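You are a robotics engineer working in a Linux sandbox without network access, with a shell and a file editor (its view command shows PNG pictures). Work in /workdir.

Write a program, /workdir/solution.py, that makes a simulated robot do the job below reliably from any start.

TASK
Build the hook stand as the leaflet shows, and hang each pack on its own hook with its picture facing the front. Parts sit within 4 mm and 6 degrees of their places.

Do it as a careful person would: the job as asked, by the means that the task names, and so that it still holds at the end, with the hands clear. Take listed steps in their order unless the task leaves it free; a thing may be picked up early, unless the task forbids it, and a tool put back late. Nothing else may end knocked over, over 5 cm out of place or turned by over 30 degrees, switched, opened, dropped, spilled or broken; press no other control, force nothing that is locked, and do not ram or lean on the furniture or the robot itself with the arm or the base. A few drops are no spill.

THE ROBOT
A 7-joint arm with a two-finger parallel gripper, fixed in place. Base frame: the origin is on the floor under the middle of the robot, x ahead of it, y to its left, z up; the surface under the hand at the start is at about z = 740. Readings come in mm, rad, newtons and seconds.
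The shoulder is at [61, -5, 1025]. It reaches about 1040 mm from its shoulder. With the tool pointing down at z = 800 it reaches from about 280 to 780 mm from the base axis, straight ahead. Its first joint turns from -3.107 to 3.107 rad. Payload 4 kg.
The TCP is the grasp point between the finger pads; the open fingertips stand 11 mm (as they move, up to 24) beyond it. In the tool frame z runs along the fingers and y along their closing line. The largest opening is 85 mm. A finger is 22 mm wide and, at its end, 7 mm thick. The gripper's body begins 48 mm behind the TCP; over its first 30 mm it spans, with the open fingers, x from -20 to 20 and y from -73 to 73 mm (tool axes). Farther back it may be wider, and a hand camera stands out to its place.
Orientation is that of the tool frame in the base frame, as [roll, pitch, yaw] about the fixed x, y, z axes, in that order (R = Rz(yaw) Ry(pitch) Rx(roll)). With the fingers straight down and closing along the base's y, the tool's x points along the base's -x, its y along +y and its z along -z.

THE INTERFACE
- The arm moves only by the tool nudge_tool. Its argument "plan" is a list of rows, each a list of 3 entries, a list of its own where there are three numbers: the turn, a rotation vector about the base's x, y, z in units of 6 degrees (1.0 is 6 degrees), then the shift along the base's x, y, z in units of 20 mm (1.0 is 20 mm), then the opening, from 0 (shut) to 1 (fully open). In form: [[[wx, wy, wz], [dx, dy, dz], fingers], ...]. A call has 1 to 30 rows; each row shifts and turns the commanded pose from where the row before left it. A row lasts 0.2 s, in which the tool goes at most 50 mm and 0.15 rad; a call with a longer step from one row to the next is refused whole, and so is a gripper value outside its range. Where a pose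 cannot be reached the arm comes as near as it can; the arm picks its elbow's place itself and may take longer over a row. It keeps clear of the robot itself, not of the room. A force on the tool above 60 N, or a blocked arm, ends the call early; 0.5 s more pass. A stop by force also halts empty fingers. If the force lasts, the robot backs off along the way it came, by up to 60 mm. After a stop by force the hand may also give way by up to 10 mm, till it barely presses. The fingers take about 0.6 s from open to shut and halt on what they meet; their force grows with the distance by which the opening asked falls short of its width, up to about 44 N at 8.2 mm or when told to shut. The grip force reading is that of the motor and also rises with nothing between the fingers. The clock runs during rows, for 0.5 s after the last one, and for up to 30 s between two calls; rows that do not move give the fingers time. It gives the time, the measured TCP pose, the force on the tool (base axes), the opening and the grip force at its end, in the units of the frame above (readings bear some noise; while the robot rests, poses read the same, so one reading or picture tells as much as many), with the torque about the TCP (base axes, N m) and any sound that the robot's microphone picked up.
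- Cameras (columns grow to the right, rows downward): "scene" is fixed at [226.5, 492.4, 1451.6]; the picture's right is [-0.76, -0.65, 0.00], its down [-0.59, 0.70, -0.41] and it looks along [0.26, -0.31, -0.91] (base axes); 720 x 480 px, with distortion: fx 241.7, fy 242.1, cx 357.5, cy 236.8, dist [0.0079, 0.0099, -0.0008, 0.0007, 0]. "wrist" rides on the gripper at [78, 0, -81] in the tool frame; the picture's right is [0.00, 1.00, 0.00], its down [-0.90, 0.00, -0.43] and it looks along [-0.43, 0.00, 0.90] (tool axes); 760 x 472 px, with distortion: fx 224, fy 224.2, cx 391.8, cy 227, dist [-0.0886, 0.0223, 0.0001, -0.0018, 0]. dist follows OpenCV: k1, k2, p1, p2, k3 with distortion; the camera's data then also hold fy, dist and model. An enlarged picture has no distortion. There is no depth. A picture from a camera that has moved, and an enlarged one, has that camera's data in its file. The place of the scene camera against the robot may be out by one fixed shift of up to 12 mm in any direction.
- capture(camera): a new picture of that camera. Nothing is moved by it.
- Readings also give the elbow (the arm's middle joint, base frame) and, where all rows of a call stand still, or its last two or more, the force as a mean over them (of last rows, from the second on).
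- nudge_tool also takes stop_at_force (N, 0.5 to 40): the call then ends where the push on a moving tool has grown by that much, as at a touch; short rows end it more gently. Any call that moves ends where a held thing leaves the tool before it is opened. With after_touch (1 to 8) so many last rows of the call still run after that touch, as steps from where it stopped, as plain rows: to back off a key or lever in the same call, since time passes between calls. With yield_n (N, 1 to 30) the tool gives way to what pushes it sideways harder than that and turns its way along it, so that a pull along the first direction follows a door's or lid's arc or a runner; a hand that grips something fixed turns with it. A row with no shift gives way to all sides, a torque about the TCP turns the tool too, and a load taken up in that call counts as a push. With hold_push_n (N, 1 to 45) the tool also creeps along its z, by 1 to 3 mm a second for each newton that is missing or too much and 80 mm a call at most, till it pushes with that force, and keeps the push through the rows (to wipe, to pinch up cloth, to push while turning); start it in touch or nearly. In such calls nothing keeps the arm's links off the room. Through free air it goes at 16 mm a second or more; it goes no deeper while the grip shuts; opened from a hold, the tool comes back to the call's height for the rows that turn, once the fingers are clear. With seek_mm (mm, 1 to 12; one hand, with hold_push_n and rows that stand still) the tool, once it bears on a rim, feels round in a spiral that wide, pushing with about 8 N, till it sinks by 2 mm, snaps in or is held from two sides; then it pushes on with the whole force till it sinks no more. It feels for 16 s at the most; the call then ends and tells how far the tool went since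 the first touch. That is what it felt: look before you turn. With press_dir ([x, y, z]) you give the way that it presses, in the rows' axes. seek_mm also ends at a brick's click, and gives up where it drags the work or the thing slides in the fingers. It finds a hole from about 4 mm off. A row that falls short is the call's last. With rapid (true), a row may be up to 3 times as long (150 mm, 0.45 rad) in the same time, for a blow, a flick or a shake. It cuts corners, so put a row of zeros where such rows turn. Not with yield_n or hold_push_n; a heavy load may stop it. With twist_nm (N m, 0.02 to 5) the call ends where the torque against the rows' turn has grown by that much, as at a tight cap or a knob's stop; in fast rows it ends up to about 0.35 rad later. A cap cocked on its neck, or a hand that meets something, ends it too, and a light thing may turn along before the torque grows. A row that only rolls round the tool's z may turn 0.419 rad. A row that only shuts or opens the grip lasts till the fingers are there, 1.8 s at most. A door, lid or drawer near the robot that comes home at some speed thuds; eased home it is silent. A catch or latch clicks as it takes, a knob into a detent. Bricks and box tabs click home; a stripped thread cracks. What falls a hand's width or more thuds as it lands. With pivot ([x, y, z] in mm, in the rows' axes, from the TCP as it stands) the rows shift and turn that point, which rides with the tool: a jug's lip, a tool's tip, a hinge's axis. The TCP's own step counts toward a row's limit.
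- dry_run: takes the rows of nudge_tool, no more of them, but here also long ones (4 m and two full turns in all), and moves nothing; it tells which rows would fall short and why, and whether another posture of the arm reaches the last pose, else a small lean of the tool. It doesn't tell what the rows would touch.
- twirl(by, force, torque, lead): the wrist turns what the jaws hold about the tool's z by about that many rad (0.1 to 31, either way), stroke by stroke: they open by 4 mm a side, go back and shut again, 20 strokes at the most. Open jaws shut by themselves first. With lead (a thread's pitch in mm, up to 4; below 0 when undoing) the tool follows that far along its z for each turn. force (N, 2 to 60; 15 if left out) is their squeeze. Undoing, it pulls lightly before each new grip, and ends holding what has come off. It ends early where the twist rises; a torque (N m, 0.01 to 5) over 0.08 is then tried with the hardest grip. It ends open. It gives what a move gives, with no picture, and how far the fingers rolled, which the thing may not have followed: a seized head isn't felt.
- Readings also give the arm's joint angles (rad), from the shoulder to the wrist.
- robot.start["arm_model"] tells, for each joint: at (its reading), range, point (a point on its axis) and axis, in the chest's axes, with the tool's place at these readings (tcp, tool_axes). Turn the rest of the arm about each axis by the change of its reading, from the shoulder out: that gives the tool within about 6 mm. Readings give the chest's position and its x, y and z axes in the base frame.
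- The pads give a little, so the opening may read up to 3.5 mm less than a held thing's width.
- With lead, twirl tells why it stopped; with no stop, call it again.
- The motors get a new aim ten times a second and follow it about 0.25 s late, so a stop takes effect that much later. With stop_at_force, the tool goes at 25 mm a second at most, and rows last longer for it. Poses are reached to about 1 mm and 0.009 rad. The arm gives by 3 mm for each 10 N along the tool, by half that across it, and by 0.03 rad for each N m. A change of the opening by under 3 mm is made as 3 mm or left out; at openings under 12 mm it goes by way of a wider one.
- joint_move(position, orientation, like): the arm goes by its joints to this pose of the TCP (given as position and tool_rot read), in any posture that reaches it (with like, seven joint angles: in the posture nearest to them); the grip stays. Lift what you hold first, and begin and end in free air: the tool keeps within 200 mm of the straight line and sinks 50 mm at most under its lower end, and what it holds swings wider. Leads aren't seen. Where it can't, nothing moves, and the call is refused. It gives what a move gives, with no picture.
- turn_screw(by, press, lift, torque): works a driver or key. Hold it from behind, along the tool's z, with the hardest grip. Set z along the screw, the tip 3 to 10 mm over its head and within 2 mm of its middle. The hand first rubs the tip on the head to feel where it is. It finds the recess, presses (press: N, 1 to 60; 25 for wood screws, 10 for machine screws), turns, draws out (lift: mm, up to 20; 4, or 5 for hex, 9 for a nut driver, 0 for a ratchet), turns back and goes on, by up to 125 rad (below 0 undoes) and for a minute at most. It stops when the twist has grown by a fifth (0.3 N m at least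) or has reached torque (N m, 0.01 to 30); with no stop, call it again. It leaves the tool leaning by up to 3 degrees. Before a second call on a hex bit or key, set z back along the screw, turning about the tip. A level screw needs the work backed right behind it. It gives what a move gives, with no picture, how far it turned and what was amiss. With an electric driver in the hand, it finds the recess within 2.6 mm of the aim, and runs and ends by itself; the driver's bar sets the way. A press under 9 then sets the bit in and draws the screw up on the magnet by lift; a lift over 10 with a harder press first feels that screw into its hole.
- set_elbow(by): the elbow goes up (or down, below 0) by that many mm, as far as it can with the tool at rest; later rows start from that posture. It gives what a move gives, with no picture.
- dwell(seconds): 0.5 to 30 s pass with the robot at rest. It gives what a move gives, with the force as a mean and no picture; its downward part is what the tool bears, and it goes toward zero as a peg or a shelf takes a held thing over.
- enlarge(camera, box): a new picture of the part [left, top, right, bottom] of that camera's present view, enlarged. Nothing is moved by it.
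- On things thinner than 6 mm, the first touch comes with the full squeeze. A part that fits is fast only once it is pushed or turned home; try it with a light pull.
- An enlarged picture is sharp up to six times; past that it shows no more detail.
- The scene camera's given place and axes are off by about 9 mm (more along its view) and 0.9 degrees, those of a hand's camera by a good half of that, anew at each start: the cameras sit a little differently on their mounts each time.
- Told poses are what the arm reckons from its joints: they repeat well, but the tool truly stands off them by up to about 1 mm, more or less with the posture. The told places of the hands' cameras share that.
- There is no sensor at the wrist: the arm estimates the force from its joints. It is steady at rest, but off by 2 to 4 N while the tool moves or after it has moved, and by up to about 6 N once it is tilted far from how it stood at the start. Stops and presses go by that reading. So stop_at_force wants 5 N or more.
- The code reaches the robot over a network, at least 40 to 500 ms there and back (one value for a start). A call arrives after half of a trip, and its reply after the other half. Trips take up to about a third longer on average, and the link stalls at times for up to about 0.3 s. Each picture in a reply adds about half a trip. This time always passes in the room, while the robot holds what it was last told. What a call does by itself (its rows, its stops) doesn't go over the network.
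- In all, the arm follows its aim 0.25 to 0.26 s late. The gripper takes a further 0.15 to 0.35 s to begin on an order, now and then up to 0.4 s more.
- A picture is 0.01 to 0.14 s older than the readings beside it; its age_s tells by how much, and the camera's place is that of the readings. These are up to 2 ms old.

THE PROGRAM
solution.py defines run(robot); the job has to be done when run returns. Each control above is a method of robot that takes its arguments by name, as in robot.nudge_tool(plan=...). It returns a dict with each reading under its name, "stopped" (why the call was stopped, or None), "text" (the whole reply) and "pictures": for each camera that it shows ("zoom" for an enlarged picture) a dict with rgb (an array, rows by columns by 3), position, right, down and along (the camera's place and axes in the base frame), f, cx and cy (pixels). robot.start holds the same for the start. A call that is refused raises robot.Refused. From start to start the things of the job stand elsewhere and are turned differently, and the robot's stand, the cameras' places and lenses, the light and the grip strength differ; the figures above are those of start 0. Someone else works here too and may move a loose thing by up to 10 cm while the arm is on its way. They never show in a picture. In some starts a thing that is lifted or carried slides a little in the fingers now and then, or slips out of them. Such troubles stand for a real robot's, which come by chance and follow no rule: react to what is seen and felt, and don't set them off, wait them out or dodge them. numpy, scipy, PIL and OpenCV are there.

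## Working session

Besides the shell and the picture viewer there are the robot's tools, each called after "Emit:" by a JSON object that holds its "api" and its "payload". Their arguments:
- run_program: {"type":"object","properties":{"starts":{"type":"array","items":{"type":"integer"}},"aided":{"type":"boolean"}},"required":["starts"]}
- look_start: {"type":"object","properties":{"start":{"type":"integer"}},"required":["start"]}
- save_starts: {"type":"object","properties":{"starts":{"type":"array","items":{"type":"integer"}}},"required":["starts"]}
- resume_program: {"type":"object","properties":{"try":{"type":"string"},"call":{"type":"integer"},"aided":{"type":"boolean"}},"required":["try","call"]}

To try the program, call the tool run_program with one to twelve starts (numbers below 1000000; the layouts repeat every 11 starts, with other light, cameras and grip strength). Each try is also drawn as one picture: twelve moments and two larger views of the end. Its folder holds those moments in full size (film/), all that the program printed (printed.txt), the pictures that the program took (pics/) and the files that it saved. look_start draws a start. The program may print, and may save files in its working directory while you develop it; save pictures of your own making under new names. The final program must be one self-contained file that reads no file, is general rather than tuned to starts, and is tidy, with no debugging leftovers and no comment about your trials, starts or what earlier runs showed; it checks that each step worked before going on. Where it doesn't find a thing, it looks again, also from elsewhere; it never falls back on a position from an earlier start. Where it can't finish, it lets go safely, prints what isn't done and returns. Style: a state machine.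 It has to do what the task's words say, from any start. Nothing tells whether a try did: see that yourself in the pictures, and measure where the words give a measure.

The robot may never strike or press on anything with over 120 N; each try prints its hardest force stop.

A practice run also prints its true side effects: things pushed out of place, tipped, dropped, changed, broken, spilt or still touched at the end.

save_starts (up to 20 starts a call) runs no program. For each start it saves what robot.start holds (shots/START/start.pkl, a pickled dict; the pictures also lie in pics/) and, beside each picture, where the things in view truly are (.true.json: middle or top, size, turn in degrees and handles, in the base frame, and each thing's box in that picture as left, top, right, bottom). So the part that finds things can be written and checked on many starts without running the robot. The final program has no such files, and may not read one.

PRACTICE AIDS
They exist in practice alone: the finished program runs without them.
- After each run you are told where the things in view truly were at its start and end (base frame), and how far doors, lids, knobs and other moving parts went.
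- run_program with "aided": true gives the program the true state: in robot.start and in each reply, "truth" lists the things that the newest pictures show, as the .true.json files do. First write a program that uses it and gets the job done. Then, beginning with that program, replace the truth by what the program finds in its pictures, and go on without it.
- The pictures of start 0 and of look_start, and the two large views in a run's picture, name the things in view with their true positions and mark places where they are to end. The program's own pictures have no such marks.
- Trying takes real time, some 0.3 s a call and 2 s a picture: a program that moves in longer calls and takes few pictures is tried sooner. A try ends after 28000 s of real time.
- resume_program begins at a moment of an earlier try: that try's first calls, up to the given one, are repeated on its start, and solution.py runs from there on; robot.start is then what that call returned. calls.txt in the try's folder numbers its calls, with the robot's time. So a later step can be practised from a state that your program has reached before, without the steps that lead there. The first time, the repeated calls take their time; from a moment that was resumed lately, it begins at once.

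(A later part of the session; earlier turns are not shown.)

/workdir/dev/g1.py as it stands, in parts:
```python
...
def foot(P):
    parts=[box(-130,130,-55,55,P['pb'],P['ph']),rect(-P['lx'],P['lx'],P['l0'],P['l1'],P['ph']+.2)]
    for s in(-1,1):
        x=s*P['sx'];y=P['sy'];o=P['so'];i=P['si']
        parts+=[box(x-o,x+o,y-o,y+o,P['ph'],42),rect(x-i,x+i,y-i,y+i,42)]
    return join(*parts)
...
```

View /workdir/v/a.jpg

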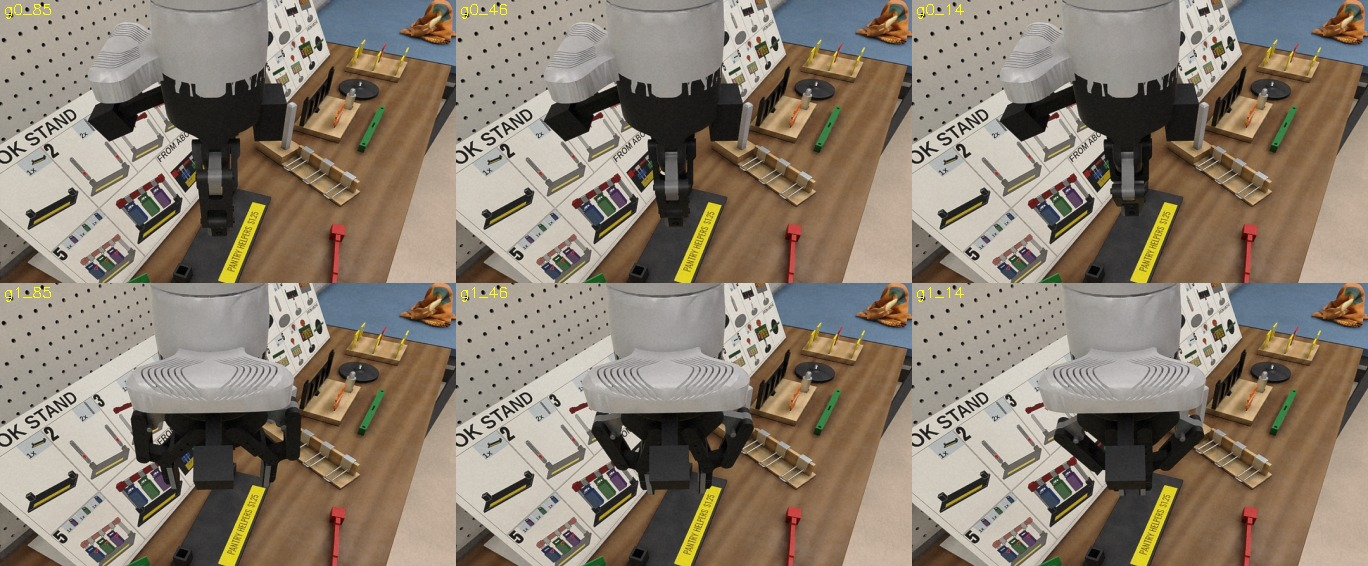

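```bash
mkdir -p /workdir/src; cd /workdir; cat > src/a_poses.py <<'EOF'
"""Builds the hook stand from its parts and hangs the three packs on it.

The hand camera is calibrated on the stand's foot.  Every part is then measured by
fitting its outline to pictures: where it lies, how it sits in the fingers, and where
it has come to rest.  Lengths are in mm and poses are 4x4 matrices in the base frame.
"""
import itertools
import math

import cv2
import numpy as np
from scipy.spatial.transform import Rotation

TABLE_Z = 740.0
FULL_OPENING = 85.0
X_AXIS, Y_AXIS, Z_AXIS = np.eye(3)


class Trouble(Exception):
    """A step did not go as planned."""


class Dropped(Trouble):
    """The part is no longer between the fingers."""


# ----------------------------------------------------------------------------- poses

def shift(x=0.0, y=0.0, z=0.0):
    pose = np.eye(4)
    pose[:3, 3] = x, y, z
    return pose


def twist(step):
    """The pose made of the shift step[:3] and the rotation vector step[3:] (rad)."""
    pose = shift(*step[:3])
    pose[:3, :3] = cv2.Rodrigues(np.array(step[3:], float))[0]
    return pose


def turn(axis, degrees):
    return twist([0, 0, 0, *(math.radians(degrees) * np.asarray(axis))])


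def inverse(pose):
    back = np.eye(4)
    back[:3, :3] = pose[:3, :3].T
    back[:3, 3] = -pose[:3, :3].T @ pose[:3, 3]
    return back


def carry(pose, points):
    return np.asarray(points, float) @ pose[:3, :3].T + pose[:3, 3]


def rotation_between(a, b):
    """The rotation vector, in the outer frame, that turns pose a into pose b."""
    return Rotation.from_matrix(b[:3, :3] @ a[:3, :3].T).as_rotvec()


def gap(a, b):
    """Distance (mm) and angle (degrees) between two poses."""
    cosine = (np.sum(a[:3, :3] * b[:3, :3]) - 1) / 2
    return np.linalg.norm(a[:3, 3] - b[:3, 3]), math.degrees(math.acos(np.clip(cosine, -1, 1)))


def blend(a, b, share):
    pose = twist([0, 0, 0, *(share * rotation_between(a, b))]) @ a
    pose[:3, 3] = a[:3, 3] + share * (b[:3, 3] - a[:3, 3])
    return pose


def subdivide(poses, step, angle):
    """The poses after the first, with more put in so that no step is too long."""
    dense = []
    for a, b in zip(poses, poses[1:]):
        distance, turned = gap(a, b)
        count = max(1, math.ceil(max(distance / step, turned / angle)))
        dense += [blend(a, b, (i + 1) / count) for i in range(count)]
    return dense


def unit(vectors):
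    return vectors / np.maximum(np.linalg.norm(vectors, axis=-1, keepdims=True), 1e-9)


def grid(*axes):
    return np.array(list(itertools.product(*axes)), float)


def span(reach, step):
    count = int(round(reach / step))
    return np.arange(-count, count + 1) * step

EOF
cat > src/c_arm.py <<'EOF'

# ------------------------------------------------------------------------------- arm

SHOULDER = np.array([60.0, 0.0, 1025.0])
UPPER_ARM, FOREARM, WRIST_TO_TCP = 420.8, 314.3, 309.5
POINT_DOWN = turn(Y_AXIS, 180)


def bearing(point):
    """Direction of a point from the arm's first axis, in degrees."""
    return math.degrees(math.atan2(point[1] - SHOULDER[1], point[0] - SHOULDER[0]))


def around(direction, radius, z):
    """The pose at this bearing and radius from the first axis, x pointing outward."""
    return shift(*SHOULDER[:2]) @ turn(Z_AXIS, direction) @ shift(radius, 0, z)


def posture(tool):
    """Joint angles with the elbow up, and how far the wrist is from the shoulder."""
    wrist = tool[:3, 3] - WRIST_TO_TCP * tool[:3, 2] - SHOULDER
    stretch = np.linalg.norm(wrist)
    cosine = (stretch ** 2 - UPPER_ARM ** 2 - FOREARM ** 2) / (2 * UPPER_ARM * FOREARM)
    q1 = math.atan2(wrist[1], wrist[0])
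    q4 = math.acos(np.clip(cosine, -1, 1))
    q2 = math.acos(wrist[2] / stretch) - math.atan2(
        FOREARM * math.sin(q4), UPPER_ARM + FOREARM * math.cos(q4))
    hand = (twist([0, 0, 0, 0, -q2 - q4, 0]) @ twist([0, 0, 0, 0, 0, -q1]) @ tool)[:3, :3]
    q5 = -math.atan2(hand[1, 2], hand[0, 2])
    q6 = math.acos(np.clip(hand[2, 2], -1, 1))
    q7 = math.atan2(hand[2, 1], hand[2, 0])
    return np.array([q1, q2, 0.0, q4, q5, q6, q7]), stretch


def ease(tool):
    """How far a pose is inside the arm's limits, in mm or in half degrees."""
    q, stretch = posture(tool)
    spare = min(2.45 - q[3], 2.3 - abs(q[4]), q[5] - 0.3, 1.97 - q[5], 2.92 - abs(q[6]))
    return min(727.0 - stretch, 2 * math.degrees(spare))


class Arm:
    """Moves the tool through poses and keeps track of the commanded pose."""

    def __init__(self, robot):
        self.robot = robot
        self._read(robot.start)
        self.aim = self.pose.copy()
        self.opening = min(self.width, FULL_OPENING)

    def _read(self, reply):
        self.pose = shift(*reply["position"])
        self.pose[:3, :3] = Rotation.from_euler("xyz", reply["tool_rot"]).as_matrix()
        self.width = reply["grip_width"]
        self.squeeze = reply["finger_force"]
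        self.force = np.array(reply["force"])
        self.joints = np.array(reply["joint angles"])

    def _row(self, a, b):
        return [(rotation_between(a, b) / math.radians(6)).tolist(),
                ((b[:3, 3] - a[:3, 3]) / 20).tolist(), self.opening / FULL_OPENING]

    def move(self, poses, step=35.0, guard=None, settle=2):
        """Goes through the poses.  Returns False where it was stopped on the way."""
        dense = subdivide([self.aim, *poses], step, min(7.5, step * 0.4))
        dense += [dense[-1]] * settle
        options = {"stop_at_force": guard} if guard else {}
        for first in range(0, len(dense), 30):
            chunk = [self.aim] + dense[first:first + 30]
            reply = self.robot.nudge_tool(
                plan=[self._row(a, b) for a, b in zip(chunk, chunk[1:])], **options)
            self._read(reply)
            self.aim = chunk[-1]
            distance, angle = gap(self.aim, self.pose)
            if reply["stopped"] or distance > 12 or angle > 4:
                self.aim = self.pose.copy()
                return False
        if not guard:
            self.aim = blend(self.aim, self.pose, 1.0 if distance > 2 or angle > 0.8 else 0.25)
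        return True

    def set_opening(self, opening):
        self.opening = float(np.clip(opening, 0, FULL_OPENING))
        self._read(self.robot.nudge_tool(plan=[self._row(self.aim, self.aim)] * 2))

    def unwind(self, tool):
        """Goes by the joints to this pose, with the elbow up."""
        reply = self.robot.joint_move(
            position=tool[:3, 3].tolist(),
            orientation=Rotation.from_matrix(tool[:3, :3]).as_euler("xyz").tolist(),
            like=posture(tool)[0].tolist())
        self._read(reply)
        self.aim = self.pose.copy()

EOF
cat > dev/e5.py <<'EOF'
import pickle
def run(robot):
    a=Arm(robot); L=[]
    def ov(az): return around(az,500,1200)@turn(Y_AXIS,-10)@turn(Z_AXIS,180)@POINT_DOWN
    def snap(name,box):
        r=robot.enlarge(camera='wrist',box=box); L.append(dict(r['pictures']['zoom'],name=name,tool=a.pose.copy(),width=a.width,truth=r.get('truth')))
    b=bearing(a.pose[:3,3])
    up=a.pose.copy(); up[2,3]=1130
    print(a.move([up]),a.joints,np.round(posture(a.pose)[0],2))
    a.unwind(ov(25)); print(a.joints,np.round(posture(a.pose)[0],2),gap(a.pose,ov(25)))
    for az in (25,55,85):
        print(a.move([ov(az)]),a.joints,np.round(posture(a.pose)[0],2),gap(a.pose,ov(az)))
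        snap(f's{az}',[202,10,582,246])
    f=[t for l in L for t in l['truth'] if t['name']=='stand foot'][0]
    c=np.array(f['centre']); az=bearing(c); rad=np.hypot(*(c-SHOULDER)[:2])
    for k,(rolls,lean,z) in enumerate([((-180,),0,1045),((-225,-270),12,1045),((-305,),25,1045),((-250,-180,-130,-90),12,1045),((-50,),25,1045)]):
        path=[around(az,min(rad-60-lean*4,590),z)@turn(Y_AXIS,-lean)@turn(Z_AXIS,r)@POINT_DOWN for r in rolls]
        print(a.move(path,settle=3),a.joints,np.round(posture(a.pose)[0],2),gap(a.pose,path[-1]))
        w=robot.start['pictures']['wrist']
        C=a.pose@np.array([[0,-.903,-.43,78],[1,0,0,0],[0,-.43,.903,-81],[0,0,0,1]])
        P=carry(inverse(C)@shift(*c)@turn(Z_AXIS,f['yaw']),grid([-140,140],[-65,65],[-20,20]))
        uv=cv2.projectPoints(P,np.zeros(3),np.zeros(3),np.array([[w['f'],0,w['cx']],[0,w['fy'],w['cy']],[0,0,1]]),w['dist'])[0][:,0]
        lo=np.maximum(uv.min(0),0); hi=np.minimum(uv.max(0),[760,472])
        snap(f'c{k}',[int(lo[0]),int(lo[1]),int(hi[0]),int(hi[1])]); print(lo,hi,L[-1]['rgb'].shape,L[-1]['f'])
    pickle.dump(L,open('log.pkl','wb'))
EOF
cat src/a_poses.py src/c_arm.py dev/e5.py > solution.py
```

```text
(no output)
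```

Emit:
{"api": "run_program", "payload": {"starts": [0,1,2,3,4,5,6,7,8,9,10,24], "aided": true}}

```text
start 0: the program ran to its end; ended at 42 s after 19 calls; force stops 0; side effects: none; picture: runs/008_start0/film.png
truly, at the start (base frame, mm): stand foot middle [270.0, 477.0, 761.0], turned -41.0 degrees; square post middle [457.0, 374.0, 823.0], turned -27.0 degrees; square post middle [435.0, 331.0, 823.0], turned -27.0 degrees; crossbar middle [169.0, 376.0, 752.0], turned -66.0 degrees; loop hook middle [399.0, 291.0, 771.0], turned -117.0 degrees; bag clip pack middle [57.0, 543.0, 792.0], turned -35.0 degrees; loop hook middle [373.0, 239.0, 771.0], turned -117.0 degrees; jar label pack middle [194.0, 655.0, 792.0], turned -50.0 degrees; loop hook middle [347.0, 188.0, 771.0], turned -117.0 degrees; drying sachet pack middle [68.0, 605.0, 792.0], turned -51.0 degrees; hook block middle [406.0, 274.0, 762.0], turned -117.0 degrees; sale flash middle [599.0, 146.0, 783.0], turned -45.0 degrees; top rail middle [567.0, 58.0, 751.0], turned -45.0 degrees; sign frame middle [680.0, 171.0, 799.0], turned -45.0 degrees; fitting block middle [652.0, 143.0, 749.0], turned -45.0 degrees; sign stem middle [670.0, 76.0, 781.0], turned 135.0 degrees
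truly, at the end (base frame, mm): stand foot middle [270.0, 477.0, 761.0], turned -41.0 degrees; square post middle [457.0, 374.0, 823.0], turned -27.0 degrees; square post middle [435.0, 331.0, 823.0], turned -27.0 degrees; crossbar middle [169.0, 376.0, 752.0], turned -66.0 degrees; loop hook middle [399.0, 291.0, 771.0], turned -117.0 degrees; bag clip pack middle [57.0, 543.0, 792.0], turned -35.0 degrees; loop hook middle [373.0, 239.0, 771.0], turned -117.0 degrees; jar label pack middle [194.0, 655.0, 792.0], turned -50.0 degrees; loop hook middle [347.0, 188.0, 771.0], turned -117.0 degrees; drying sachet pack middle [68.0, 605.0, 792.0], turned -51.0 degrees; hook block middle [406.0, 274.0, 762.0], turned -117.0 degrees; leaflet middle [471.0, 610.0, 873.0], turned -41.0 degrees
True [ 0.131  0.274 -0.595  1.318  0.152  1.595  2.44 ] [0.56 0.22 0.   1.33 0.   1.59 2.58]
[ 0.429  0.347 -0.007  0.949  0.003  1.669  0.003] [0.44 0.35 0.   0.95 0.   1.67 0.  ] (np.float64(0.4407994115871958), 0.21571888455179644)
True [ 0.431  0.347 -0.007  0.951  0.005  1.669 -0.005] [ 0.44  0.35  0.    0.95  0.    1.67 -0.01] (np.float64(0.22446159220647438), 0.33478385336350774)
True [ 0.838  0.36  -0.215  0.946  0.091  1.669 -0.058] [ 0.96  0.35  0.    0.95  0.    1.67 -0.  ] (np.float64(0.946401079174913), 0.15812152779594585)
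True [ 1.255  0.382 -0.412  0.934  0.175  1.682 -0.115] [ 1.48  0.35  0.    0.95 -0.    1.67 -0.01] (np.float64(0.9938076715477213), 0.37382769469885635)
True [ 0.96   0.393 -0.297  1.389  0.115  1.377 -0.099] [ 1.16  0.37  0.    1.4   0.    1.37 -0.  ] (np.float64(0.23137321977768438), 0.10542005366791218)
[289.58996147  53.45250969] [497.4450414  203.60211054] (473, 760, 3) 653.1
True [ 1.035  0.119 -0.134  1.759  0.021  1.051 -1.592] [ 1.16  0.11  0.    1.76  0.    1.05 -1.58] (np.float64(0.8029285369487572), 0.2230238099130245)
[313.67523509  65.27575263] [431.07215187 255.80452883] (473, 760, 3) 532.3
True [ 1.044 -0.148 -0.094  2.093 -0.03   0.759 -2.15 ] [ 1.16 -0.15  0.    2.1   0.    0.76 -2.19] (np.float64(0.8340604849019192), 0.21831963865875226)
[311.14537125  78.55707802] [435.35136343 242.72292651] (473, 760, 3) 618.4
True [ 0.866  0.131 -0.326  1.754  0.052  1.054  1.525] [ 1.16  0.12  0.    1.76 -0.    1.05  1.58] (np.float64(0.8969174477273504), 0.2519734582648627)
[360.6856883  65.0969573] [490.07905849 254.30699738] (473, 760, 3) 530.4
True [ 0.826 -0.152 -0.272  2.094 -0.093  0.756  2.37 ] [ 1.16 -0.15  0.    2.1   0.    0.75  2.26] (np.float64(1.0822286184425207), 0.29532558074203585)
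[316.53872967  96.89176762] [480.150213   244.84003109] (473, 760, 3) 687.1

start 1: the program ran to its end; ended at 44 s after 19 calls; force stops 0; side effects: none; picture: runs/008_start1/film.png
truly, at the start (base frame, mm): stand foot middle [428.0, 554.0, 761.0], turned -35.0 degrees; square post middle [680.0, 372.0, 823.0], turned -66.0 degrees; square post middle [636.0, 353.0, 823.0], turned -66.0 degrees; crossbar middle [275.0, 406.0, 752.0], turned -30.0 degrees; loop hook middle [583.0, 344.0, 771.0], turned -156.0 degrees; bag clip pack middle [213.0, 645.0, 792.0], turned -24.0 degrees; loop hook middle [530.0, 321.0, 771.0], turned -156.0 degrees; jar label pack middle [322.0, 719.0, 792.0], turned -73.0 degrees; loop hook middle [477.0, 298.0, 771.0], turned -156.0 degrees; drying sachet pack middle [174.0, 572.0, 792.0], turned -63.0 degrees
truly, at the end (base frame, mm): stand foot middle [428.0, 554.0, 761.0], turned -35.0 degrees; square post middle [680.0, 372.0, 823.0], turned -66.0 degrees; square post middle [636.0, 353.0, 823.0], turned -66.0 degrees; crossbar middle [275.0, 406.0, 752.0], turned -30.0 degrees; loop hook middle [583.0, 344.0, 771.0], turned -156.0 degrees; bag clip pack middle [213.0, 645.0, 792.0], turned -24.0 degrees; loop hook middle [530.0, 321.0, 771.0], turned -156.0 degrees; jar label pack middle [322.0, 719.0, 792.0], turned -73.0 degrees; loop hook middle [477.0, 298.0, 771.0], turned -156.0 degrees; drying sachet pack middle [174.0, 572.0, 792.0], turned -63.0 degrees; hook block middle [577.0, 327.0, 762.0], turned -156.0 degrees; leaflet middle [554.0, 707.0, 873.0], turned -43.0 degrees
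True [ 1.189  0.284  0.033  1.25  -0.009  1.607  1.984] [ 1.17  0.28  0.    1.25 -0.    1.61  1.97]
[ 0.457  0.346  0.04   0.953 -0.014  1.667  0.014] [0.44 0.35 0.   0.95 0.   1.67 0.  ] (np.float64(0.5030688919979689), 0.22992429982060467)
True [ 0.459  0.344  0.042  0.955 -0.012  1.667  0.007] [ 0.44  0.35  0.    0.96  0.    1.66 -0.01] (np.float64(0.6200442447564244), 0.40584619038169656)
True [ 0.86   0.36  -0.171  0.939  0.07   1.679 -0.045] [ 0.96  0.35  0.    0.95  0.    1.68 -0.  ] (np.float64(0.6744414189916706), 0.4411324107632529)
True [ 1.274  0.375 -0.374  0.935  0.157  1.681 -0.101] [ 1.48  0.35  0.    0.95 -0.    1.67 -0.  ] (np.float64(0.3109490908910566), 0.2895854902679136)
True [ 0.908  0.724 -0.192  0.815  0.126  1.613 -0.059] [0.98 0.71 0.   0.82 0.   1.61 0.  ] (np.float64(0.9726386954367864), 0.23536252274045)
[287.66774351  69.90455179] [496.49846134 172.54403366] (473, 760, 3) 767.9
True [ 1.056  0.447  0.117  1.306 -0.059  1.18  -1.527] [ 0.98  0.45  0.    1.3   0.    1.18 -1.57] (np.float64(0.6297993226645427), 0.2341816152781635)
[315.85409172  75.42698662] [408.27015223 253.92387604] (473, 760, 3) 571.0
True [ 1.164  0.188  0.222  1.756 -0.082  0.764 -2.107] [ 0.98  0.19  0.    1.75 -0.01  0.76 -2.18] (np.float64(0.5806643916389932), 0.3205697761415838)
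[302.83143165  78.14737192] [450.06903853 245.9130293 ] (473, 760, 3) 606.3
True [ 0.644  0.518 -0.581  1.278  0.323  1.223  1.339] [ 0.98  0.45  0.    1.29 -0.    1.19  1.57] (np.float64(0.36691238283202365), 0.258603013282317)
[379.92967259  72.24274549] [472.04279392 252.57170045] (473, 760, 3) 561.5
True [ 0.349  0.283 -0.806  1.724  0.344  0.805  1.976] [ 0.98  0.19  0.    1.74 -0.    0.77  2.27] (np.float64(0.3084485598115317), 0.08617006405071907)
[326.7358753   85.00181443] [481.97965781 247.03908529] (473, 760, 3) 625.5

start 2: the program ran to its end; ended at 43 s after 19 calls; force stops 0; side effects: none; picture: runs/008_start2/film.png
truly, at the start (base frame, mm): stand foot middle [411.0, 487.0, 761.0], turned -42.0 degrees; square post middle [691.0, 392.0, 823.0], turned -44.0 degrees; square post middle [657.0, 357.0, 823.0], turned -44.0 degrees; crossbar middle [244.0, 417.0, 752.0], turned -46.0 degrees; loop hook middle [612.0, 329.0, 771.0], turned -134.0 degrees; bag clip pack middle [252.0, 619.0, 792.0], turned 140.0 degrees; loop hook middle [572.0, 287.0, 771.0], turned -134.0 degrees; jar label pack middle [324.0, 668.0, 792.0], turned -47.0 degrees; loop hook middle [532.0, 245.0, 771.0], turned -134.0 degrees; drying sachet pack middle [231.0, 571.0, 792.0], turned -57.0 degrees; top rail middle [709.0, 58.0, 751.0], turned -45.0 degrees; sale flash middle [740.0, 146.0, 783.0], turned -45.0 degrees
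truly, at the end (base frame, mm): stand foot middle [411.0, 487.0, 761.0], turned -42.0 degrees; square post middle [691.0, 392.0, 823.0], turned -44.0 degrees; square post middle [657.0, 357.0, 823.0], turned -44.0 degrees; crossbar middle [244.0, 417.0, 752.0], turned -46.0 degrees; loop hook middle [612.0, 329.0, 771.0], turned -134.0 degrees; bag clip pack middle [252.0, 619.0, 792.0], turned 140.0 degrees; loop hook middle [572.0, 287.0, 771.0], turned -134.0 degrees; jar label pack middle [324.0, 668.0, 792.0], turned -47.0 degrees; loop hook middle [532.0, 245.0, 771.0], turned -134.0 degrees; drying sachet pack middle [231.0, 571.0, 792.0], turned -57.0 degrees; hook block middle [613.0, 311.0, 762.0], turned -134.0 degrees
True [ 2.227 -0.71   1.353  1.384  0.726  1.854  2.44 ] [-0.02  0.2   0.    1.36  0.    1.58 -3.12]
[0.436 0.347 0.    0.953 0.003 1.667 0.003] [ 0.44  0.35  0.    0.96  0.01  1.66 -0.  ] (np.float64(0.6403310188103167), 0.3191825081170861)
True [ 0.431  0.344  0.     0.956 -0.005  1.663  0.007] [ 0.43  0.34  0.    0.96 -0.    1.66  0.  ] (np.float64(0.32333464311892834), 0.3128275200135333)
True [ 0.836  0.36  -0.208  0.939  0.079  1.674 -0.052] [ 0.96  0.35  0.    0.94 -0.01  1.67 -0.  ] (np.float64(1.0952110187300323), 0.4060062216575819)
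True [ 1.257  0.377 -0.405  0.935  0.171  1.681 -0.11 ] [ 1.48  0.35  0.    0.95  0.    1.67 -0.  ] (np.float64(0.6266685708615625), 0.25325355540453204)
True [ 0.834  0.579 -0.211  1.077  0.112  1.494 -0.073] [ 0.94  0.57  0.    1.08 -0.    1.49  0.  ] (np.float64(0.5266414111954035), 0.23914530651267576)
[293.82071869  74.87026811] [496.80599977 189.76091205] (473, 760, 3) 793.1
True [ 0.986  0.297  0.065  1.529 -0.031  1.107 -1.546] [ 0.94  0.3   0.    1.53 -0.01  1.11 -1.57] (np.float64(0.7476872037103545), 0.3556580470862539)
[322.57908924  71.95777721] [415.69225852 254.14515036] (473, 760, 3) 555.4
True [ 1.054  0.04   0.117  1.922 -0.012  0.744 -2.162] [ 0.95  0.04  0.    1.92 -0.    0.74 -2.18] (np.float64(0.6269678304051645), 0.24769092255824202)
[305.69918406  78.05726453] [446.16708382 245.65729952] (473, 760, 3) 606.8
True [ 0.592  0.342 -0.497  1.51   0.204  1.126  1.398] [0.95 0.3  0.   1.52 0.   1.11 1.57] (np.float64(0.7341455638861257), 0.19645992488978442)
[373.84957788  67.99695141] [477.99647725 249.54751733] (473, 760, 3) 552.9
True [ 0.335  0.075 -0.649  1.899  0.087  0.749  2.194] [0.95 0.04 0.   1.92 0.01 0.75 2.26] (np.float64(0.9223688014757014), 0.18017586001411479)
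[323.70407006  87.4902066 ] [482.51166733 246.08409475] (473, 760, 3) 636.9

start 3: the program ran to its end; ended at 42 s after 19 calls; force stops 0; side effects: none; picture: runs/008_start3/film.png
truly, at the start (base frame, mm): stand foot middle [460.0, 511.0, 761.0], turned 145.0 degrees; square post middle [673.0, 322.0, 823.0], turned -56.0 degrees; square post middle [633.0, 295.0, 823.0], turned -56.0 degrees; crossbar middle [309.0, 375.0, 752.0], turned -41.0 degrees; loop hook middle [582.0, 277.0, 771.0], turned -146.0 degrees; bag clip pack middle [202.0, 590.0, 792.0], turned -68.0 degrees; loop hook middle [534.0, 245.0, 771.0], turned -146.0 degrees; jar label pack middle [279.0, 615.0, 792.0], turned -25.0 degrees; loop hook middle [486.0, 213.0, 771.0], turned -146.0 degrees; drying sachet pack middle [266.0, 523.0, 792.0], turned -61.0 degrees; hook block middle [579.0, 259.0, 762.0], turned -146.0 degrees; sale flash middle [740.0, 146.0, 783.0], turned -45.0 degrees
truly, at the end (base frame, mm): stand foot middle [460.0, 511.0, 761.0], turned 145.0 degrees; square post middle [673.0, 322.0, 823.0], turned -56.0 degrees; square post middle [633.0, 295.0, 823.0], turned -56.0 degrees; crossbar middle [309.0, 375.0, 752.0], turned -41.0 degrees; loop hook middle [582.0, 277.0, 771.0], turned -146.0 degrees; bag clip pack middle [202.0, 590.0, 792.0], turned -68.0 degrees; loop hook middle [534.0, 245.0, 771.0], turned -146.0 degrees; jar label pack middle [279.0, 615.0, 792.0], turned -25.0 degrees; loop hook middle [486.0, 213.0, 771.0], turned -146.0 degrees; drying sachet pack middle [266.0, 523.0, 792.0], turned -61.0 degrees; hook block middle [579.0, 259.0, 762.0], turned -146.0 degrees; leaflet middle [575.0, 683.0, 873.0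], turned -45.0 degrees
True [ 0.534  0.452 -0.169  1.011  0.073  1.682  2.464] [ 0.63  0.45  0.    1.02 -0.    1.68  2.51]
[ 0.442  0.351  0.012  0.946 -0.003  1.674  0.009] [0.44 0.35 0.   0.95 0.   1.67 0.  ] (np.float64(0.19833188339474228), 0.29473462942384776)
True [ 0.438  0.347  0.012  0.953 -0.01   1.667  0.002] [ 0.43  0.35  0.    0.95 -0.    1.67 -0.  ] (np.float64(0.14547065010108506), 0.4827764809556441)
True [ 0.843  0.354 -0.199  0.951  0.079  1.662 -0.052] [ 0.96  0.34  0.    0.96 -0.    1.66 -0.  ] (np.float64(0.4606186675887035), 0.3595068036869786)
True [ 1.262  0.372 -0.398  0.946  0.171  1.672 -0.113] [ 1.49  0.34  0.    0.96  0.01  1.66 -0.01] (np.float64(0.5784190296179412), 0.4528709080851965)
True [ 0.834  0.721 -0.188  0.822  0.129  1.607 -0.063] [ 0.91  0.71  0.    0.83  0.01  1.6  -0.  ] (np.float64(0.404694463453411), 0.3297110547156092)
[286.33234237  81.39291032] [490.96614675 184.77120458] (473, 760, 3) 791.7
True [ 0.981  0.412  0.113  1.361 -0.049  1.162 -1.531] [ 0.91  0.41  0.    1.36  0.01  1.16 -1.58] (np.float64(0.4614547983916309), 0.29070162471752403)
[309.41969826  71.6606533 ] [406.34199811 252.45463265] (473, 760, 3) 559.6
True [ 1.082  0.154  0.211  1.794 -0.065  0.763 -2.121] [ 0.91  0.16  0.    1.79 -0.    0.76 -2.18] (np.float64(0.2015039161993549), 0.15302237424318885)
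[301.90491868  81.60875554] [453.71372812 247.28228465] (473, 760, 3) 611.0
True [ 0.576  0.468 -0.532  1.346  0.279  1.185  1.358] [0.91 0.41 0.   1.36 0.   1.16 1.57] (np.float64(0.6013681839892214), 0.20792913277187644)
[371.9081625   75.12873162] [464.63987011 254.05542704] (473, 760, 3) 566.6
True [ 0.288  0.227 -0.747  1.768  0.267  0.778  2.039] [ 0.9   0.16  0.    1.79 -0.    0.76  2.27] (np.float64(1.0120751325102109), 0.15225537175151896)
[329.48476188  81.98101629] [480.46678879 246.47222744] (473, 760, 3) 612.7

start 4: the program ran to its end; ended at 36 s after 19 calls; force stops 0; side effects: none; picture: runs/008_start4/film.png
truly, at the start (base frame, mm): stand foot middle [376.0, 526.0, 761.0], turned -137.0 degrees; square post middle [591.0, 492.0, 823.0], turned -54.0 degrees; square post middle [552.0, 464.0, 823.0], turned -54.0 degrees; crossbar middle [99.0, 615.0, 752.0], turned 145.0 degrees; loop hook middle [503.0, 444.0, 771.0], turned -144.0 degrees; bag clip pack middle [320.0, 768.0, 792.0], turned 21.0 degrees; loop hook middle [456.0, 409.0, 771.0], turned -144.0 degrees; jar label pack middle [295.0, 668.0, 792.0], turned -29.0 degrees; loop hook middle [409.0, 375.0, 771.0], turned -144.0 degrees; drying sachet pack middle [110.0, 719.0, 792.0], turned -44.0 degrees; hook block middle [501.0, 425.0, 762.0], turned -144.0 degrees
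truly, at the end (base frame, mm): stand foot middle [376.0, 526.0, 761.0], turned -137.0 degrees; square post middle [591.0, 492.0, 823.0], turned -54.0 degrees; square post middle [552.0, 464.0, 823.0], turned -54.0 degrees; crossbar middle [99.0, 615.0, 752.0], turned 145.0 degrees; loop hook middle [503.0, 444.0, 771.0], turned -144.0 degrees; bag clip pack middle [320.0, 768.0, 792.0], turned 21.0 degrees; loop hook middle [456.0, 409.0, 771.0], turned -144.0 degrees; jar label pack middle [295.0, 668.0, 792.0], turned -29.0 degrees; loop hook middle [409.0, 375.0, 771.0], turned -144.0 degrees; drying sachet pack middle [110.0, 719.0, 792.0], turned -44.0 degrees; hook block middle [501.0, 425.0, 762.0], turned -144.0 degrees
True [ 1.051  0.283 -0.096  1.257  0.026  1.604  2.   ] [ 1.12  0.28  0.    1.26 -0.    1.6   2.02]
[ 0.426  0.346 -0.016  0.955  0.009  1.665  0.   ] [ 0.44  0.35  0.    0.96  0.    1.66 -0.  ] (np.float64(0.5581946085198304), 0.22739414854914394)
True [ 0.422  0.354 -0.016  0.942  0.002  1.674  0.002] [ 0.43  0.35  0.    0.94 -0.    1.67  0.  ] (np.float64(0.9030683493685284), 0.31502172102760095)
True [ 0.829  0.361 -0.22   0.942  0.084  1.674 -0.058] [ 0.95  0.35  0.    0.95 -0.01  1.67 -0.  ] (np.float64(0.23125520888469595), 0.48403061137176717)
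True [ 1.251  0.38  -0.415  0.937  0.176  1.677 -0.112] [ 1.48  0.35  0.    0.95  0.    1.67 -0.  ] (np.float64(1.1564588394119146), 0.20929875976849105)
True [ 0.909  0.625 -0.248  1.005  0.141  1.529 -0.087] [ 1.03  0.61  0.    1.01 -0.    1.52  0.  ] (np.float64(0.4763361107055416), 0.18789244486009626)
[331.39580335   5.35058098] [471.10395247 230.20439923] (473, 760, 3) 434.0
True [ 1.058  0.33   0.04   1.48  -0.014  1.124 -1.56 ] [ 1.03  0.33  0.    1.48  0.    1.12 -1.58] (np.float64(0.652982533669956), 0.23310065688079828)
[281.92932285 108.85601505] [458.97556052 236.72351534] (473, 760, 3) 794.8
True [ 1.121  0.072  0.106  1.89  -0.026  0.738 -2.149] [ 1.03  0.07  0.    1.89 -0.01  0.74 -2.17] (np.float64(0.5397271649624771), 0.4089503989665012)
[303.63531499 113.68261353] [467.60016218 217.83660284] (473, 760, 3) 980.8
True [ 0.648  0.384 -0.555  1.468  0.243  1.14   1.372] [ 1.03  0.33  0.    1.48 -0.    1.12  1.57] (np.float64(0.8210005783903738), 0.2558675988905848)
[327.14448449 105.27187246] [505.43503527 225.23790067] (473, 760, 3) 840.0
True [ 0.36   0.131 -0.744  1.857  0.159  0.761  2.128] [1.03 0.08 0.   1.87 0.   0.75 2.27] (np.float64(1.0825759744502688), 0.2797455624829602)
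[320.58499563  80.73499369] [459.90970454 241.92669742] (473, 760, 3) 630.9

start 5: the program ran to its end; ended at 45 s after 19 calls; force stops 0; side effects: none; picture: runs/008_start5/film.png
truly, at the start (base frame, mm): stand foot middle [337.0, 555.0, 761.0], turned -58.0 degrees; square post middle [483.0, 409.0, 823.0], turned -22.0 degrees; square post middle [465.0, 365.0, 823.0], turned -22.0 degrees; crossbar middle [177.0, 436.0, 752.0], turned -48.0 degrees; loop hook middle [433.0, 322.0, 771.0], turned -112.0 degrees; bag clip pack middle [155.0, 566.0, 792.0], turned -17.0 degrees; loop hook middle [411.0, 268.0, 771.0], turned -112.0 degrees; jar label pack middle [181.0, 690.0, 792.0], turned 116.0 degrees; loop hook middle [389.0, 214.0, 771.0], turned -112.0 degrees; drying sachet pack middle [78.0, 634.0, 792.0], turned -18.0 degrees; sale flash middle [634.0, 182.0, 783.0], turned -45.0 degrees; top rail middle [602.0, 93.0, 751.0], turned -45.0 degrees; sign stem middle [705.0, 111.0, 781.0], turned 135.0 degrees; hook block middle [441.0, 305.0, 762.0], turned -112.0 degrees; sign frame middle [716.0, 206.0, 799.0], turned -45.0 degrees; fitting block middle [687.0, 178.0, 749.0], turned -45.0 degrees
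truly, at the end (base frame, mm): stand foot middle [337.0, 555.0, 761.0], turned -58.0 degrees; square post middle [483.0, 409.0, 823.0], turned -22.0 degrees; square post middle [465.0, 365.0, 823.0], turned -22.0 degrees; crossbar middle [177.0, 436.0, 752.0], turned -48.0 degrees; loop hook middle [433.0, 322.0, 771.0], turned -112.0 degrees; bag clip pack middle [155.0, 566.0, 792.0], turned -17.0 degrees; loop hook middle [411.0, 268.0, 771.0], turned -112.0 degrees; jar label pack middle [181.0, 690.0, 792.0], turned 116.0 degrees; loop hook middle [389.0, 214.0, 771.0], turned -112.0 degrees; drying sachet pack middle [78.0, 634.0, 792.0], turned -18.0 degrees; hook block middle [441.0, 305.0, 762.0], turned -112.0 degrees; leaflet middle [539.0, 649.0, 873.0], turned -48.0 degrees
True [-0.482  0.36  -1.073  1.337  0.314  1.623  2.597] [ 0.24  0.2   0.    1.36 -0.    1.58  2.9 ]
[ 0.422  0.349 -0.021  0.948  0.009  1.67  -0.002] [ 0.44  0.35  0.    0.95 -0.    1.67  0.  ] (np.float64(0.38508189462241527), 0.1382721685750718)
True [ 0.422  0.349 -0.021  0.948  0.009  1.67  -0.002] [ 0.44  0.35  0.    0.95 -0.    1.67  0.  ] (np.float64(0.312264890599216), 0.1382721685750718)
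True [ 0.829  0.36  -0.229  0.946  0.093  1.67  -0.058] [0.96 0.35 0.   0.95 0.   1.67 0.  ] (np.float64(0.20299125116855962), 0.12070370349008909)
True [ 1.251  0.38  -0.422  0.937  0.183  1.681 -0.117] [ 1.49  0.35  0.    0.95  0.    1.67 -0.  ] (np.float64(0.6673563154963691), 0.2529985701323005)
True [ 0.997  0.635 -0.236  0.986  0.141  1.531 -0.089] [ 1.11  0.62  0.    0.99  0.    1.53 -0.01] (np.float64(0.883065794163587), 0.3402894147527411)
[284.73497389  30.67775979] [493.47242791 217.68630777] (473, 760, 3) 522.4
True [ 1.143  0.342  0.051  1.464 -0.017  1.124 -1.555] [ 1.11  0.34  0.    1.46  0.    1.12 -1.57] (np.float64(0.7255464632457049), 0.17658495109306244)
[299.3319587   63.37868843] [446.80634191 253.97664056] (473, 760, 3) 530.1
True [ 1.216  0.089  0.12   1.869 -0.019  0.747 -2.157] [ 1.11  0.09  0.    1.87  0.    0.74 -2.18] (np.float64(0.6693804072519167), 0.3069445780653811)
[325.09923848  85.89575675] [420.30844797 246.36931876] (473, 760, 3) 634.6
True [ 0.728  0.401 -0.565  1.449  0.265  1.147  1.36 ] [1.11 0.35 0.   1.46 0.   1.12 1.57] (np.float64(0.5423827747263046), 0.18514990111119733)
[345.70624234  64.76033962] [500.46104307 255.74576303] (473, 760, 3) 523.4
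True [ 0.422  0.147 -0.768  1.85   0.182  0.754  2.107] [ 1.11  0.09  0.    1.87 -0.    0.74  2.27] (np.float64(0.40522413874996716), 0.1522188341049984)
[312.44509042 112.13326857] [475.18421107 239.2582219 ] (473, 760, 3) 806.6

start 6: the program ran to its end; ended at 38 s after 19 calls; force stops 0; side effects: none; picture: runs/008_start6/film.png
truly, at the start (base frame, mm): stand foot middle [434.0, 487.0, 761.0], turned -58.0 degrees; square post middle [633.0, 326.0, 823.0], turned -59.0 degrees; square post middle [592.0, 301.0, 823.0], turned -59.0 degrees; crossbar middle [197.0, 435.0, 752.0], turned -30.0 degrees; loop hook middle [540.0, 286.0, 771.0], turned -149.0 degrees; bag clip pack middle [238.0, 580.0, 792.0], turned 52.0 degrees; loop hook middle [491.0, 256.0, 771.0], turned -149.0 degrees; jar label pack middle [316.0, 626.0, 792.0], turned -90.0 degrees; loop hook middle [441.0, 226.0, 771.0], turned -149.0 degrees; drying sachet pack middle [189.0, 640.0, 792.0], turned -32.0 degrees; snack box middle [40.0, 684.0, 750.0], turned 48.0 degrees; yellow mailer right inner wall middle [-136.0, 650.0, 741.0], turned to 0.0 degrees (shut 90.0, open 0.0)
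truly, at the end (base frame, mm): stand foot middle [434.0, 487.0, 761.0], turned -58.0 degrees; square post middle [633.0, 326.0, 823.0], turned -59.0 degrees; square post middle [592.0, 301.0, 823.0], turned -59.0 degrees; crossbar middle [197.0, 435.0, 752.0], turned -30.0 degrees; loop hook middle [540.0, 286.0, 771.0], turned -149.0 degrees; bag clip pack middle [238.0, 580.0, 792.0], turned 52.0 degrees; loop hook middle [491.0, 256.0, 771.0], turned -149.0 degrees; jar label pack middle [316.0, 626.0, 792.0], turned -90.0 degrees; loop hook middle [441.0, 226.0, 771.0], turned -149.0 degrees; drying sachet pack middle [189.0, 640.0, 792.0], turned -32.0 degrees; hook block middle [537.0, 267.0, 762.0], turned -149.0 degrees; leaflet middle [518.0, 714.0, 873.0], turned -41.0 degrees
truly, parts that move: yellow mailer right inner wall turns from 90 (shut) to 0 (open) degrees: 0 at the start, 0 to 0 on the way, 0 at the end
True [ 1.312  0.318 -0.096  1.208  0.03   1.618  1.74 ] [ 1.38  0.31  0.    1.21 -0.    1.62  1.76]
[ 0.426  0.346 -0.01   0.955  0.     1.665  0.   ] [ 0.43  0.35  0.    0.96 -0.    1.66 -0.  ] (np.float64(0.49975498687925407), 0.26867192579834204)
True [ 0.431  0.353 -0.009  0.944  0.009  1.674 -0.002] [ 0.44  0.35  0.    0.94  0.    1.67 -0.  ] (np.float64(0.752833484105659), 0.29164405216324835)
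True [ 0.834  0.36  -0.216  0.944  0.089  1.67  -0.051] [0.96 0.35 0.   0.95 0.   1.67 0.  ] (np.float64(0.6610333789092062), 0.17587803266075452)
True [ 1.255  0.38  -0.414  0.935  0.178  1.681 -0.106] [1.48 0.35 0.   0.95 0.   1.67 0.  ] (np.float64(0.6563920769768661), 0.27470875888695817)
True [ 0.815  0.618 -0.206  1.012  0.119  1.518 -0.075] [ 0.92  0.61  0.    1.02 -0.    1.51 -0.  ] (np.float64(0.5985782398146676), 0.1825460006434199)
[288.5319313   49.06193339] [497.24661993 207.87386372] (473, 760, 3) 620.1
True [ 0.967  0.332  0.08   1.48  -0.035  1.124 -1.536] [ 0.91  0.33  0.    1.48 -0.    1.12 -1.57] (np.float64(0.958777215867876), 0.24847674036270517)
[309.06457298  64.47230743] [434.0409189  256.21778678] (473, 760, 3) 526.2
True [ 1.045  0.073  0.147  1.887 -0.031  0.744 -2.143] [ 0.91  0.08  0.    1.88 -0.01  0.74 -2.17] (np.float64(0.8593185695951226), 0.35003269095953754)
[313.70504531  78.17104127] [431.67642235 241.87708448] (473, 760, 3) 622.8
True [ 0.564  0.375 -0.506  1.47   0.22   1.136  1.396] [ 0.91  0.33  0.    1.48 -0.    1.12  1.58] (np.float64(0.7939697944546593), 0.180874319960234)
[356.58078262  63.11048078] [492.40980156 254.34231017] (473, 760, 3) 524.3
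True [ 0.297  0.119 -0.679  1.866  0.134  0.75   2.149] [ 0.91  0.08  0.    1.88 -0.    0.75  2.27] (np.float64(0.5148541855149411), 0.1210827947037326)
[315.71187123  99.89986966] [480.14122143 243.83210757] (473, 760, 3) 706.6

start 7: the program ran to its end; ended at 37 s after 19 calls; force stops 0; side effects: none; picture: runs/008_start7/film.png
truly, at the start (base frame, mm): stand foot middle [395.0, 550.0, 761.0], turned 160.0 degrees; square post middle [621.0, 385.0, 823.0], turned -44.0 degrees; square post middle [587.0, 351.0, 823.0], turned -44.0 degrees; crossbar middle [322.0, 426.0, 752.0], turned -43.0 degrees; loop hook middle [541.0, 323.0, 771.0], turned -134.0 degrees; bag clip pack middle [199.0, 650.0, 792.0], turned -75.0 degrees; loop hook middle [501.0, 282.0, 771.0], turned -134.0 degrees; jar label pack middle [237.0, 712.0, 792.0], turned -56.0 degrees; loop hook middle [460.0, 240.0, 771.0], turned -134.0 degrees; drying sachet pack middle [159.0, 528.0, 792.0], turned -34.0 degrees; hook block middle [542.0, 305.0, 762.0], turned -134.0 degrees
truly, at the end (base frame, mm): stand foot middle [395.0, 550.0, 761.0], turned 160.0 degrees; square post middle [621.0, 385.0, 823.0], turned -44.0 degrees; square post middle [587.0, 351.0, 823.0], turned -44.0 degrees; crossbar middle [322.0, 426.0, 752.0], turned -43.0 degrees; loop hook middle [541.0, 323.0, 771.0], turned -134.0 degrees; bag clip pack middle [199.0, 650.0, 792.0], turned -75.0 degrees; loop hook middle [501.0, 282.0, 771.0], turned -134.0 degrees; jar label pack middle [237.0, 712.0, 792.0], turned -56.0 degrees; loop hook middle [460.0, 240.0, 771.0], turned -134.0 degrees; drying sachet pack middle [159.0, 528.0, 792.0], turned -34.0 degrees; hook block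 middle [542.0, 305.0, 762.0], turned -134.0 degrees; leaflet middle [545.0, 716.0, 873.0], turned -46.0 degrees
True [ 0.974  0.265 -0.033  1.279  0.009  1.597  2.136] [1.   0.26 0.   1.28 0.   1.6  2.14]
[ 0.438  0.349  0.012  0.949 -0.007  1.669  0.009] [ 0.43  0.35  0.    0.95 -0.    1.67  0.  ] (np.float64(0.623149791078164), 0.1463318466372518)
True [ 0.438  0.347  0.012  0.949 -0.007  1.67   0.009] [ 0.43  0.35  0.    0.95 -0.    1.67  0.  ] (np.float64(1.0929111882745681), 0.1463318466372518)
True [ 0.846  0.358 -0.197  0.944  0.08   1.67  -0.052] [ 0.96  0.35  0.    0.95 -0.    1.67 -0.  ] (np.float64(0.9005344373607417), 0.13331907751533967)
True [ 1.267  0.375 -0.396  0.937  0.173  1.679 -0.113] [ 1.49  0.35  0.    0.95  0.01  1.67 -0.01] (np.float64(1.02795013218382), 0.4084550444669648)
True [ 0.934  0.709 -0.223  0.846  0.147  1.597 -0.079] [ 1.03  0.7   0.    0.85  0.    1.59 -0.  ] (np.float64(0.92809798738652), 0.15219543545218894)
[285.60899586  66.06667849] [489.54994984 196.99014617] (473, 760, 3) 757.5
True [ 1.066  0.4    0.072  1.377 -0.038  1.159 -1.536] [ 1.02  0.4   0.    1.37 -0.    1.16 -1.57] (np.float64(0.8629659787153704), 0.28097968692023967)
[298.5140236   64.45522034] [415.42949973 250.43304709] (473, 760, 3) 541.3
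True [ 1.166  0.143  0.166  1.803 -0.047  0.766 -2.135] [ 1.03  0.15  0.    1.8  -0.    0.76 -2.18] (np.float64(1.470361505049128), 0.19824686913353964)
[300.26513964  85.84407908] [458.72073055 246.65723726] (473, 760, 3) 630.9
True [ 0.665  0.457 -0.571  1.367  0.291  1.18   1.346] [ 1.02  0.4   0.    1.38 -0.    1.15  1.57] (np.float64(1.2660047146877356), 0.22171617388613793)
[360.2855378   70.07074273] [463.85523472 256.24070105] (473, 760, 3) 544.6
True [ 0.379  0.22  -0.785  1.78   0.286  0.787  2.012] [1.03 0.15 0.   1.8  0.02 0.76 2.25] (np.float64(0.7013386287200989), 0.4918427777457979)
[338.5525442   78.85984143] [480.15037909 244.61666165] (473, 760, 3) 608.0

start 8: the program ran to its end; ended at 38 s after 19 calls; force stops 0; side effects: none; picture: runs/008_start8/film.png
truly, at the start (base frame, mm): stand foot middle [297.0, 571.0, 761.0], turned 138.0 degrees; square post middle [558.0, 448.0, 823.0], turned -53.0 degrees; square post middle [520.0, 419.0, 823.0], turned -53.0 degrees; crossbar middle [143.0, 537.0, 752.0], turned 140.0 degrees; loop hook middle [471.0, 398.0, 771.0], turned -143.0 degrees; bag clip pack middle [139.0, 727.0, 792.0], turned -30.0 degrees; loop hook middle [424.0, 363.0, 771.0], turned -143.0 degrees; jar label pack middle [186.0, 759.0, 792.0], turned -134.0 degrees; loop hook middle [378.0, 329.0, 771.0], turned -143.0 degrees; drying sachet pack middle [101.0, 686.0, 792.0], turned -64.0 degrees; top rail middle [602.0, 164.0, 751.0], turned -45.0 degrees; sale flash middle [634.0, 252.0, 783.0], turned -45.0 degrees; sign stem middle [705.0, 182.0, 781.0], turned 135.0 degrees; fitting block middle [687.0, 249.0, 749.0], turned -45.0 degrees; sign frame middle [716.0, 277.0, 799.0], turned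 -45.0 degrees; sign foot middle [808.0, 86.0, 756.0], turned -45.0 degrees
truly, at the end (base frame, mm): stand foot middle [297.0, 571.0, 761.0], turned 138.0 degrees; square post middle [558.0, 448.0, 823.0], turned -53.0 degrees; square post middle [520.0, 419.0, 823.0], turned -53.0 degrees; crossbar middle [143.0, 537.0, 752.0], turned 140.0 degrees; loop hook middle [471.0, 398.0, 771.0], turned -143.0 degrees; bag clip pack middle [139.0, 727.0, 792.0], turned -30.0 degrees; loop hook middle [424.0, 363.0, 771.0], turned -143.0 degrees; jar label pack middle [186.0, 759.0, 792.0], turned -134.0 degrees; loop hook middle [378.0, 329.0, 771.0], turned -143.0 degrees; drying sachet pack middle [101.0, 686.0, 792.0], turned -64.0 degrees; hook block middle [469.0, 380.0, 762.0], turned -143.0 degrees
True [ 2.307 -0.628  1.456  1.386  0.641  1.784  2.423] [ 0.08  0.2   0.    1.36 -0.    1.58  3.06]
[ 0.452  0.349  0.037  0.948 -0.017  1.672  0.014] [ 0.43  0.35  0.    0.95 -0.    1.67  0.  ] (np.float64(0.3710629362461843), 0.1367908131490406)
True [ 0.452  0.349  0.037  0.948 -0.017  1.672  0.014] [ 0.43  0.35  0.    0.95 -0.    1.67  0.  ] (np.float64(0.15503339806544364), 0.1367908131490406)
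True [ 0.86   0.354 -0.175  0.949  0.075  1.663 -0.051] [ 0.96  0.35  0.    0.96  0.    1.66 -0.01] (np.float64(0.7013155783546126), 0.3857766894141991)
True [ 1.271  0.372 -0.379  0.944  0.159  1.674 -0.101] [ 1.48  0.35  0.    0.95  0.    1.67 -0.  ] (np.float64(0.6588158946160557), 0.09934710535452664)
True [ 1.051  0.634 -0.258  0.988  0.15   1.532 -0.093] [ 1.17  0.62  0.    1.   -0.    1.52  0.  ] (np.float64(0.9140896811851429), 0.33657699850988143)
[289.31604006  51.17573028] [497.28407078 206.54572913] (473, 760, 3) 632.3
True [ 1.196  0.339  0.028  1.468 -0.01   1.124 -1.564] [ 1.18  0.34  0.    1.47  0.    1.12 -1.58] (np.float64(0.6088229087673986), 0.2238841725513811)
[311.45235202  65.25326271] [433.83743488 256.20134185] (473, 760, 3) 529.8
True [ 1.258  0.082  0.096  1.876 -0.024  0.745 -2.149] [ 1.18  0.09  0.    1.87 -0.    0.74 -2.17] (np.float64(0.29463409634487725), 0.33483841012538434)
[312.67121084  78.87810975] [432.337419   242.21607353] (473, 760, 3) 618.4
True [ 0.778  0.405 -0.597  1.449  0.276  1.155  1.349] [ 1.18  0.34  0.    1.46 -0.    1.13  1.57] (np.float64(0.6333109635622195), 0.11600722269400762)
[358.37971616  63.91898448] [492.11015322 254.4212252 ] (473, 760, 3) 524.3
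True [ 0.459  0.148 -0.805  1.85   0.188  0.757  2.103] [ 1.18  0.09  0.    1.87 -0.    0.74  2.27] (np.float64(0.4474825578021419), 0.15508602301689428)
[315.30114861  99.08804666] [479.6074372  244.23112742] (473, 760, 3) 702.6

start 9: the program ran to its end; ended at 35 s after 19 calls; force stops 0; side effects: none; picture: runs/008_start9/film.png
truly, at the start (base frame, mm): stand foot middle [349.0, 614.0, 761.0], turned -45.0 degrees; square post middle [556.0, 491.0, 823.0], turned -26.0 degrees; square post middle [534.0, 448.0, 823.0], turned -26.0 degrees; crossbar middle [286.0, 463.0, 752.0], turned -72.0 degrees; loop hook middle [499.0, 407.0, 771.0], turned -116.0 degrees; bag clip pack middle [177.0, 695.0, 792.0], turned -95.0 degrees; loop hook middle [473.0, 355.0, 771.0], turned -116.0 degrees; jar label pack middle [184.0, 799.0, 792.0], turned -41.0 degrees; loop hook middle [448.0, 303.0, 771.0], turned -116.0 degrees; drying sachet pack middle [161.0, 598.0, 792.0], turned -128.0 degrees; hook block middle [506.0, 390.0, 762.0], turned -116.0 degrees
truly, at the end (base frame, mm): stand foot middle [349.0, 614.0, 761.0], turned -45.0 degrees; square post middle [556.0, 491.0, 823.0], turned -26.0 degrees; square post middle [534.0, 448.0, 823.0], turned -26.0 degrees; crossbar middle [286.0, 463.0, 752.0], turned -72.0 degrees; loop hook middle [499.0, 407.0, 771.0], turned -116.0 degrees; bag clip pack middle [177.0, 695.0, 792.0], turned -95.0 degrees; loop hook middle [473.0, 355.0, 771.0], turned -116.0 degrees; jar label pack middle [184.0, 799.0, 792.0], turned -41.0 degrees; loop hook middle [448.0, 303.0, 771.0], turned -116.0 degrees; drying sachet pack middle [161.0, 598.0, 792.0], turned -128.0 degrees; hook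 block middle [506.0, 390.0, 762.0], turned -116.0 degrees; leaflet middle [424.0, 797.0, 873.0], turned -47.0 degrees
True [ 1.129  0.276  0.052  1.264 -0.014  1.604  2.063] [ 1.09  0.28  0.    1.26 -0.    1.6   2.05]
[ 0.429  0.347 -0.007  0.953  0.003  1.665  0.003] [0.44 0.35 0.   0.95 0.   1.66 0.  ] (np.float64(0.3562428932492215), 0.22992429982060467)
True [ 0.429  0.349 -0.005  0.949  0.     1.67  -0.002] [ 0.44  0.35  0.    0.95 -0.    1.67 -0.  ] (np.float64(0.5889663848097252), 0.17228450097142176)
True [ 0.834  0.361 -0.213  0.941  0.084  1.672 -0.056] [ 0.96  0.35  0.    0.95 -0.    1.67 -0.  ] (np.float64(0.8375169745411125), 0.24396703073036946)
True [ 1.258  0.379 -0.408  0.935  0.176  1.681 -0.119] [ 1.49  0.35  0.    0.95  0.    1.67 -0.01] (np.float64(0.5611724922152044), 0.4645273515708792)
True [ 1.03   0.733 -0.265  0.808  0.178  1.62  -0.091] [ 1.13  0.72  0.    0.81  0.    1.61 -0.  ] (np.float64(0.5435905222455331), 0.26899369065074585)
[284.51747782  20.49692125] [500.61989709 188.44630191] (473, 760, 3) 570.6
True [ 1.157  0.483  0.047  1.248 -0.023  1.201 -1.555] [ 1.13  0.48  0.    1.25  0.    1.2  -1.57] (np.float64(0.44345907866855516), 0.17932377991873683)
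[311.0046298   65.33127603] [434.45337461 256.50155216] (473, 760, 3) 529.8
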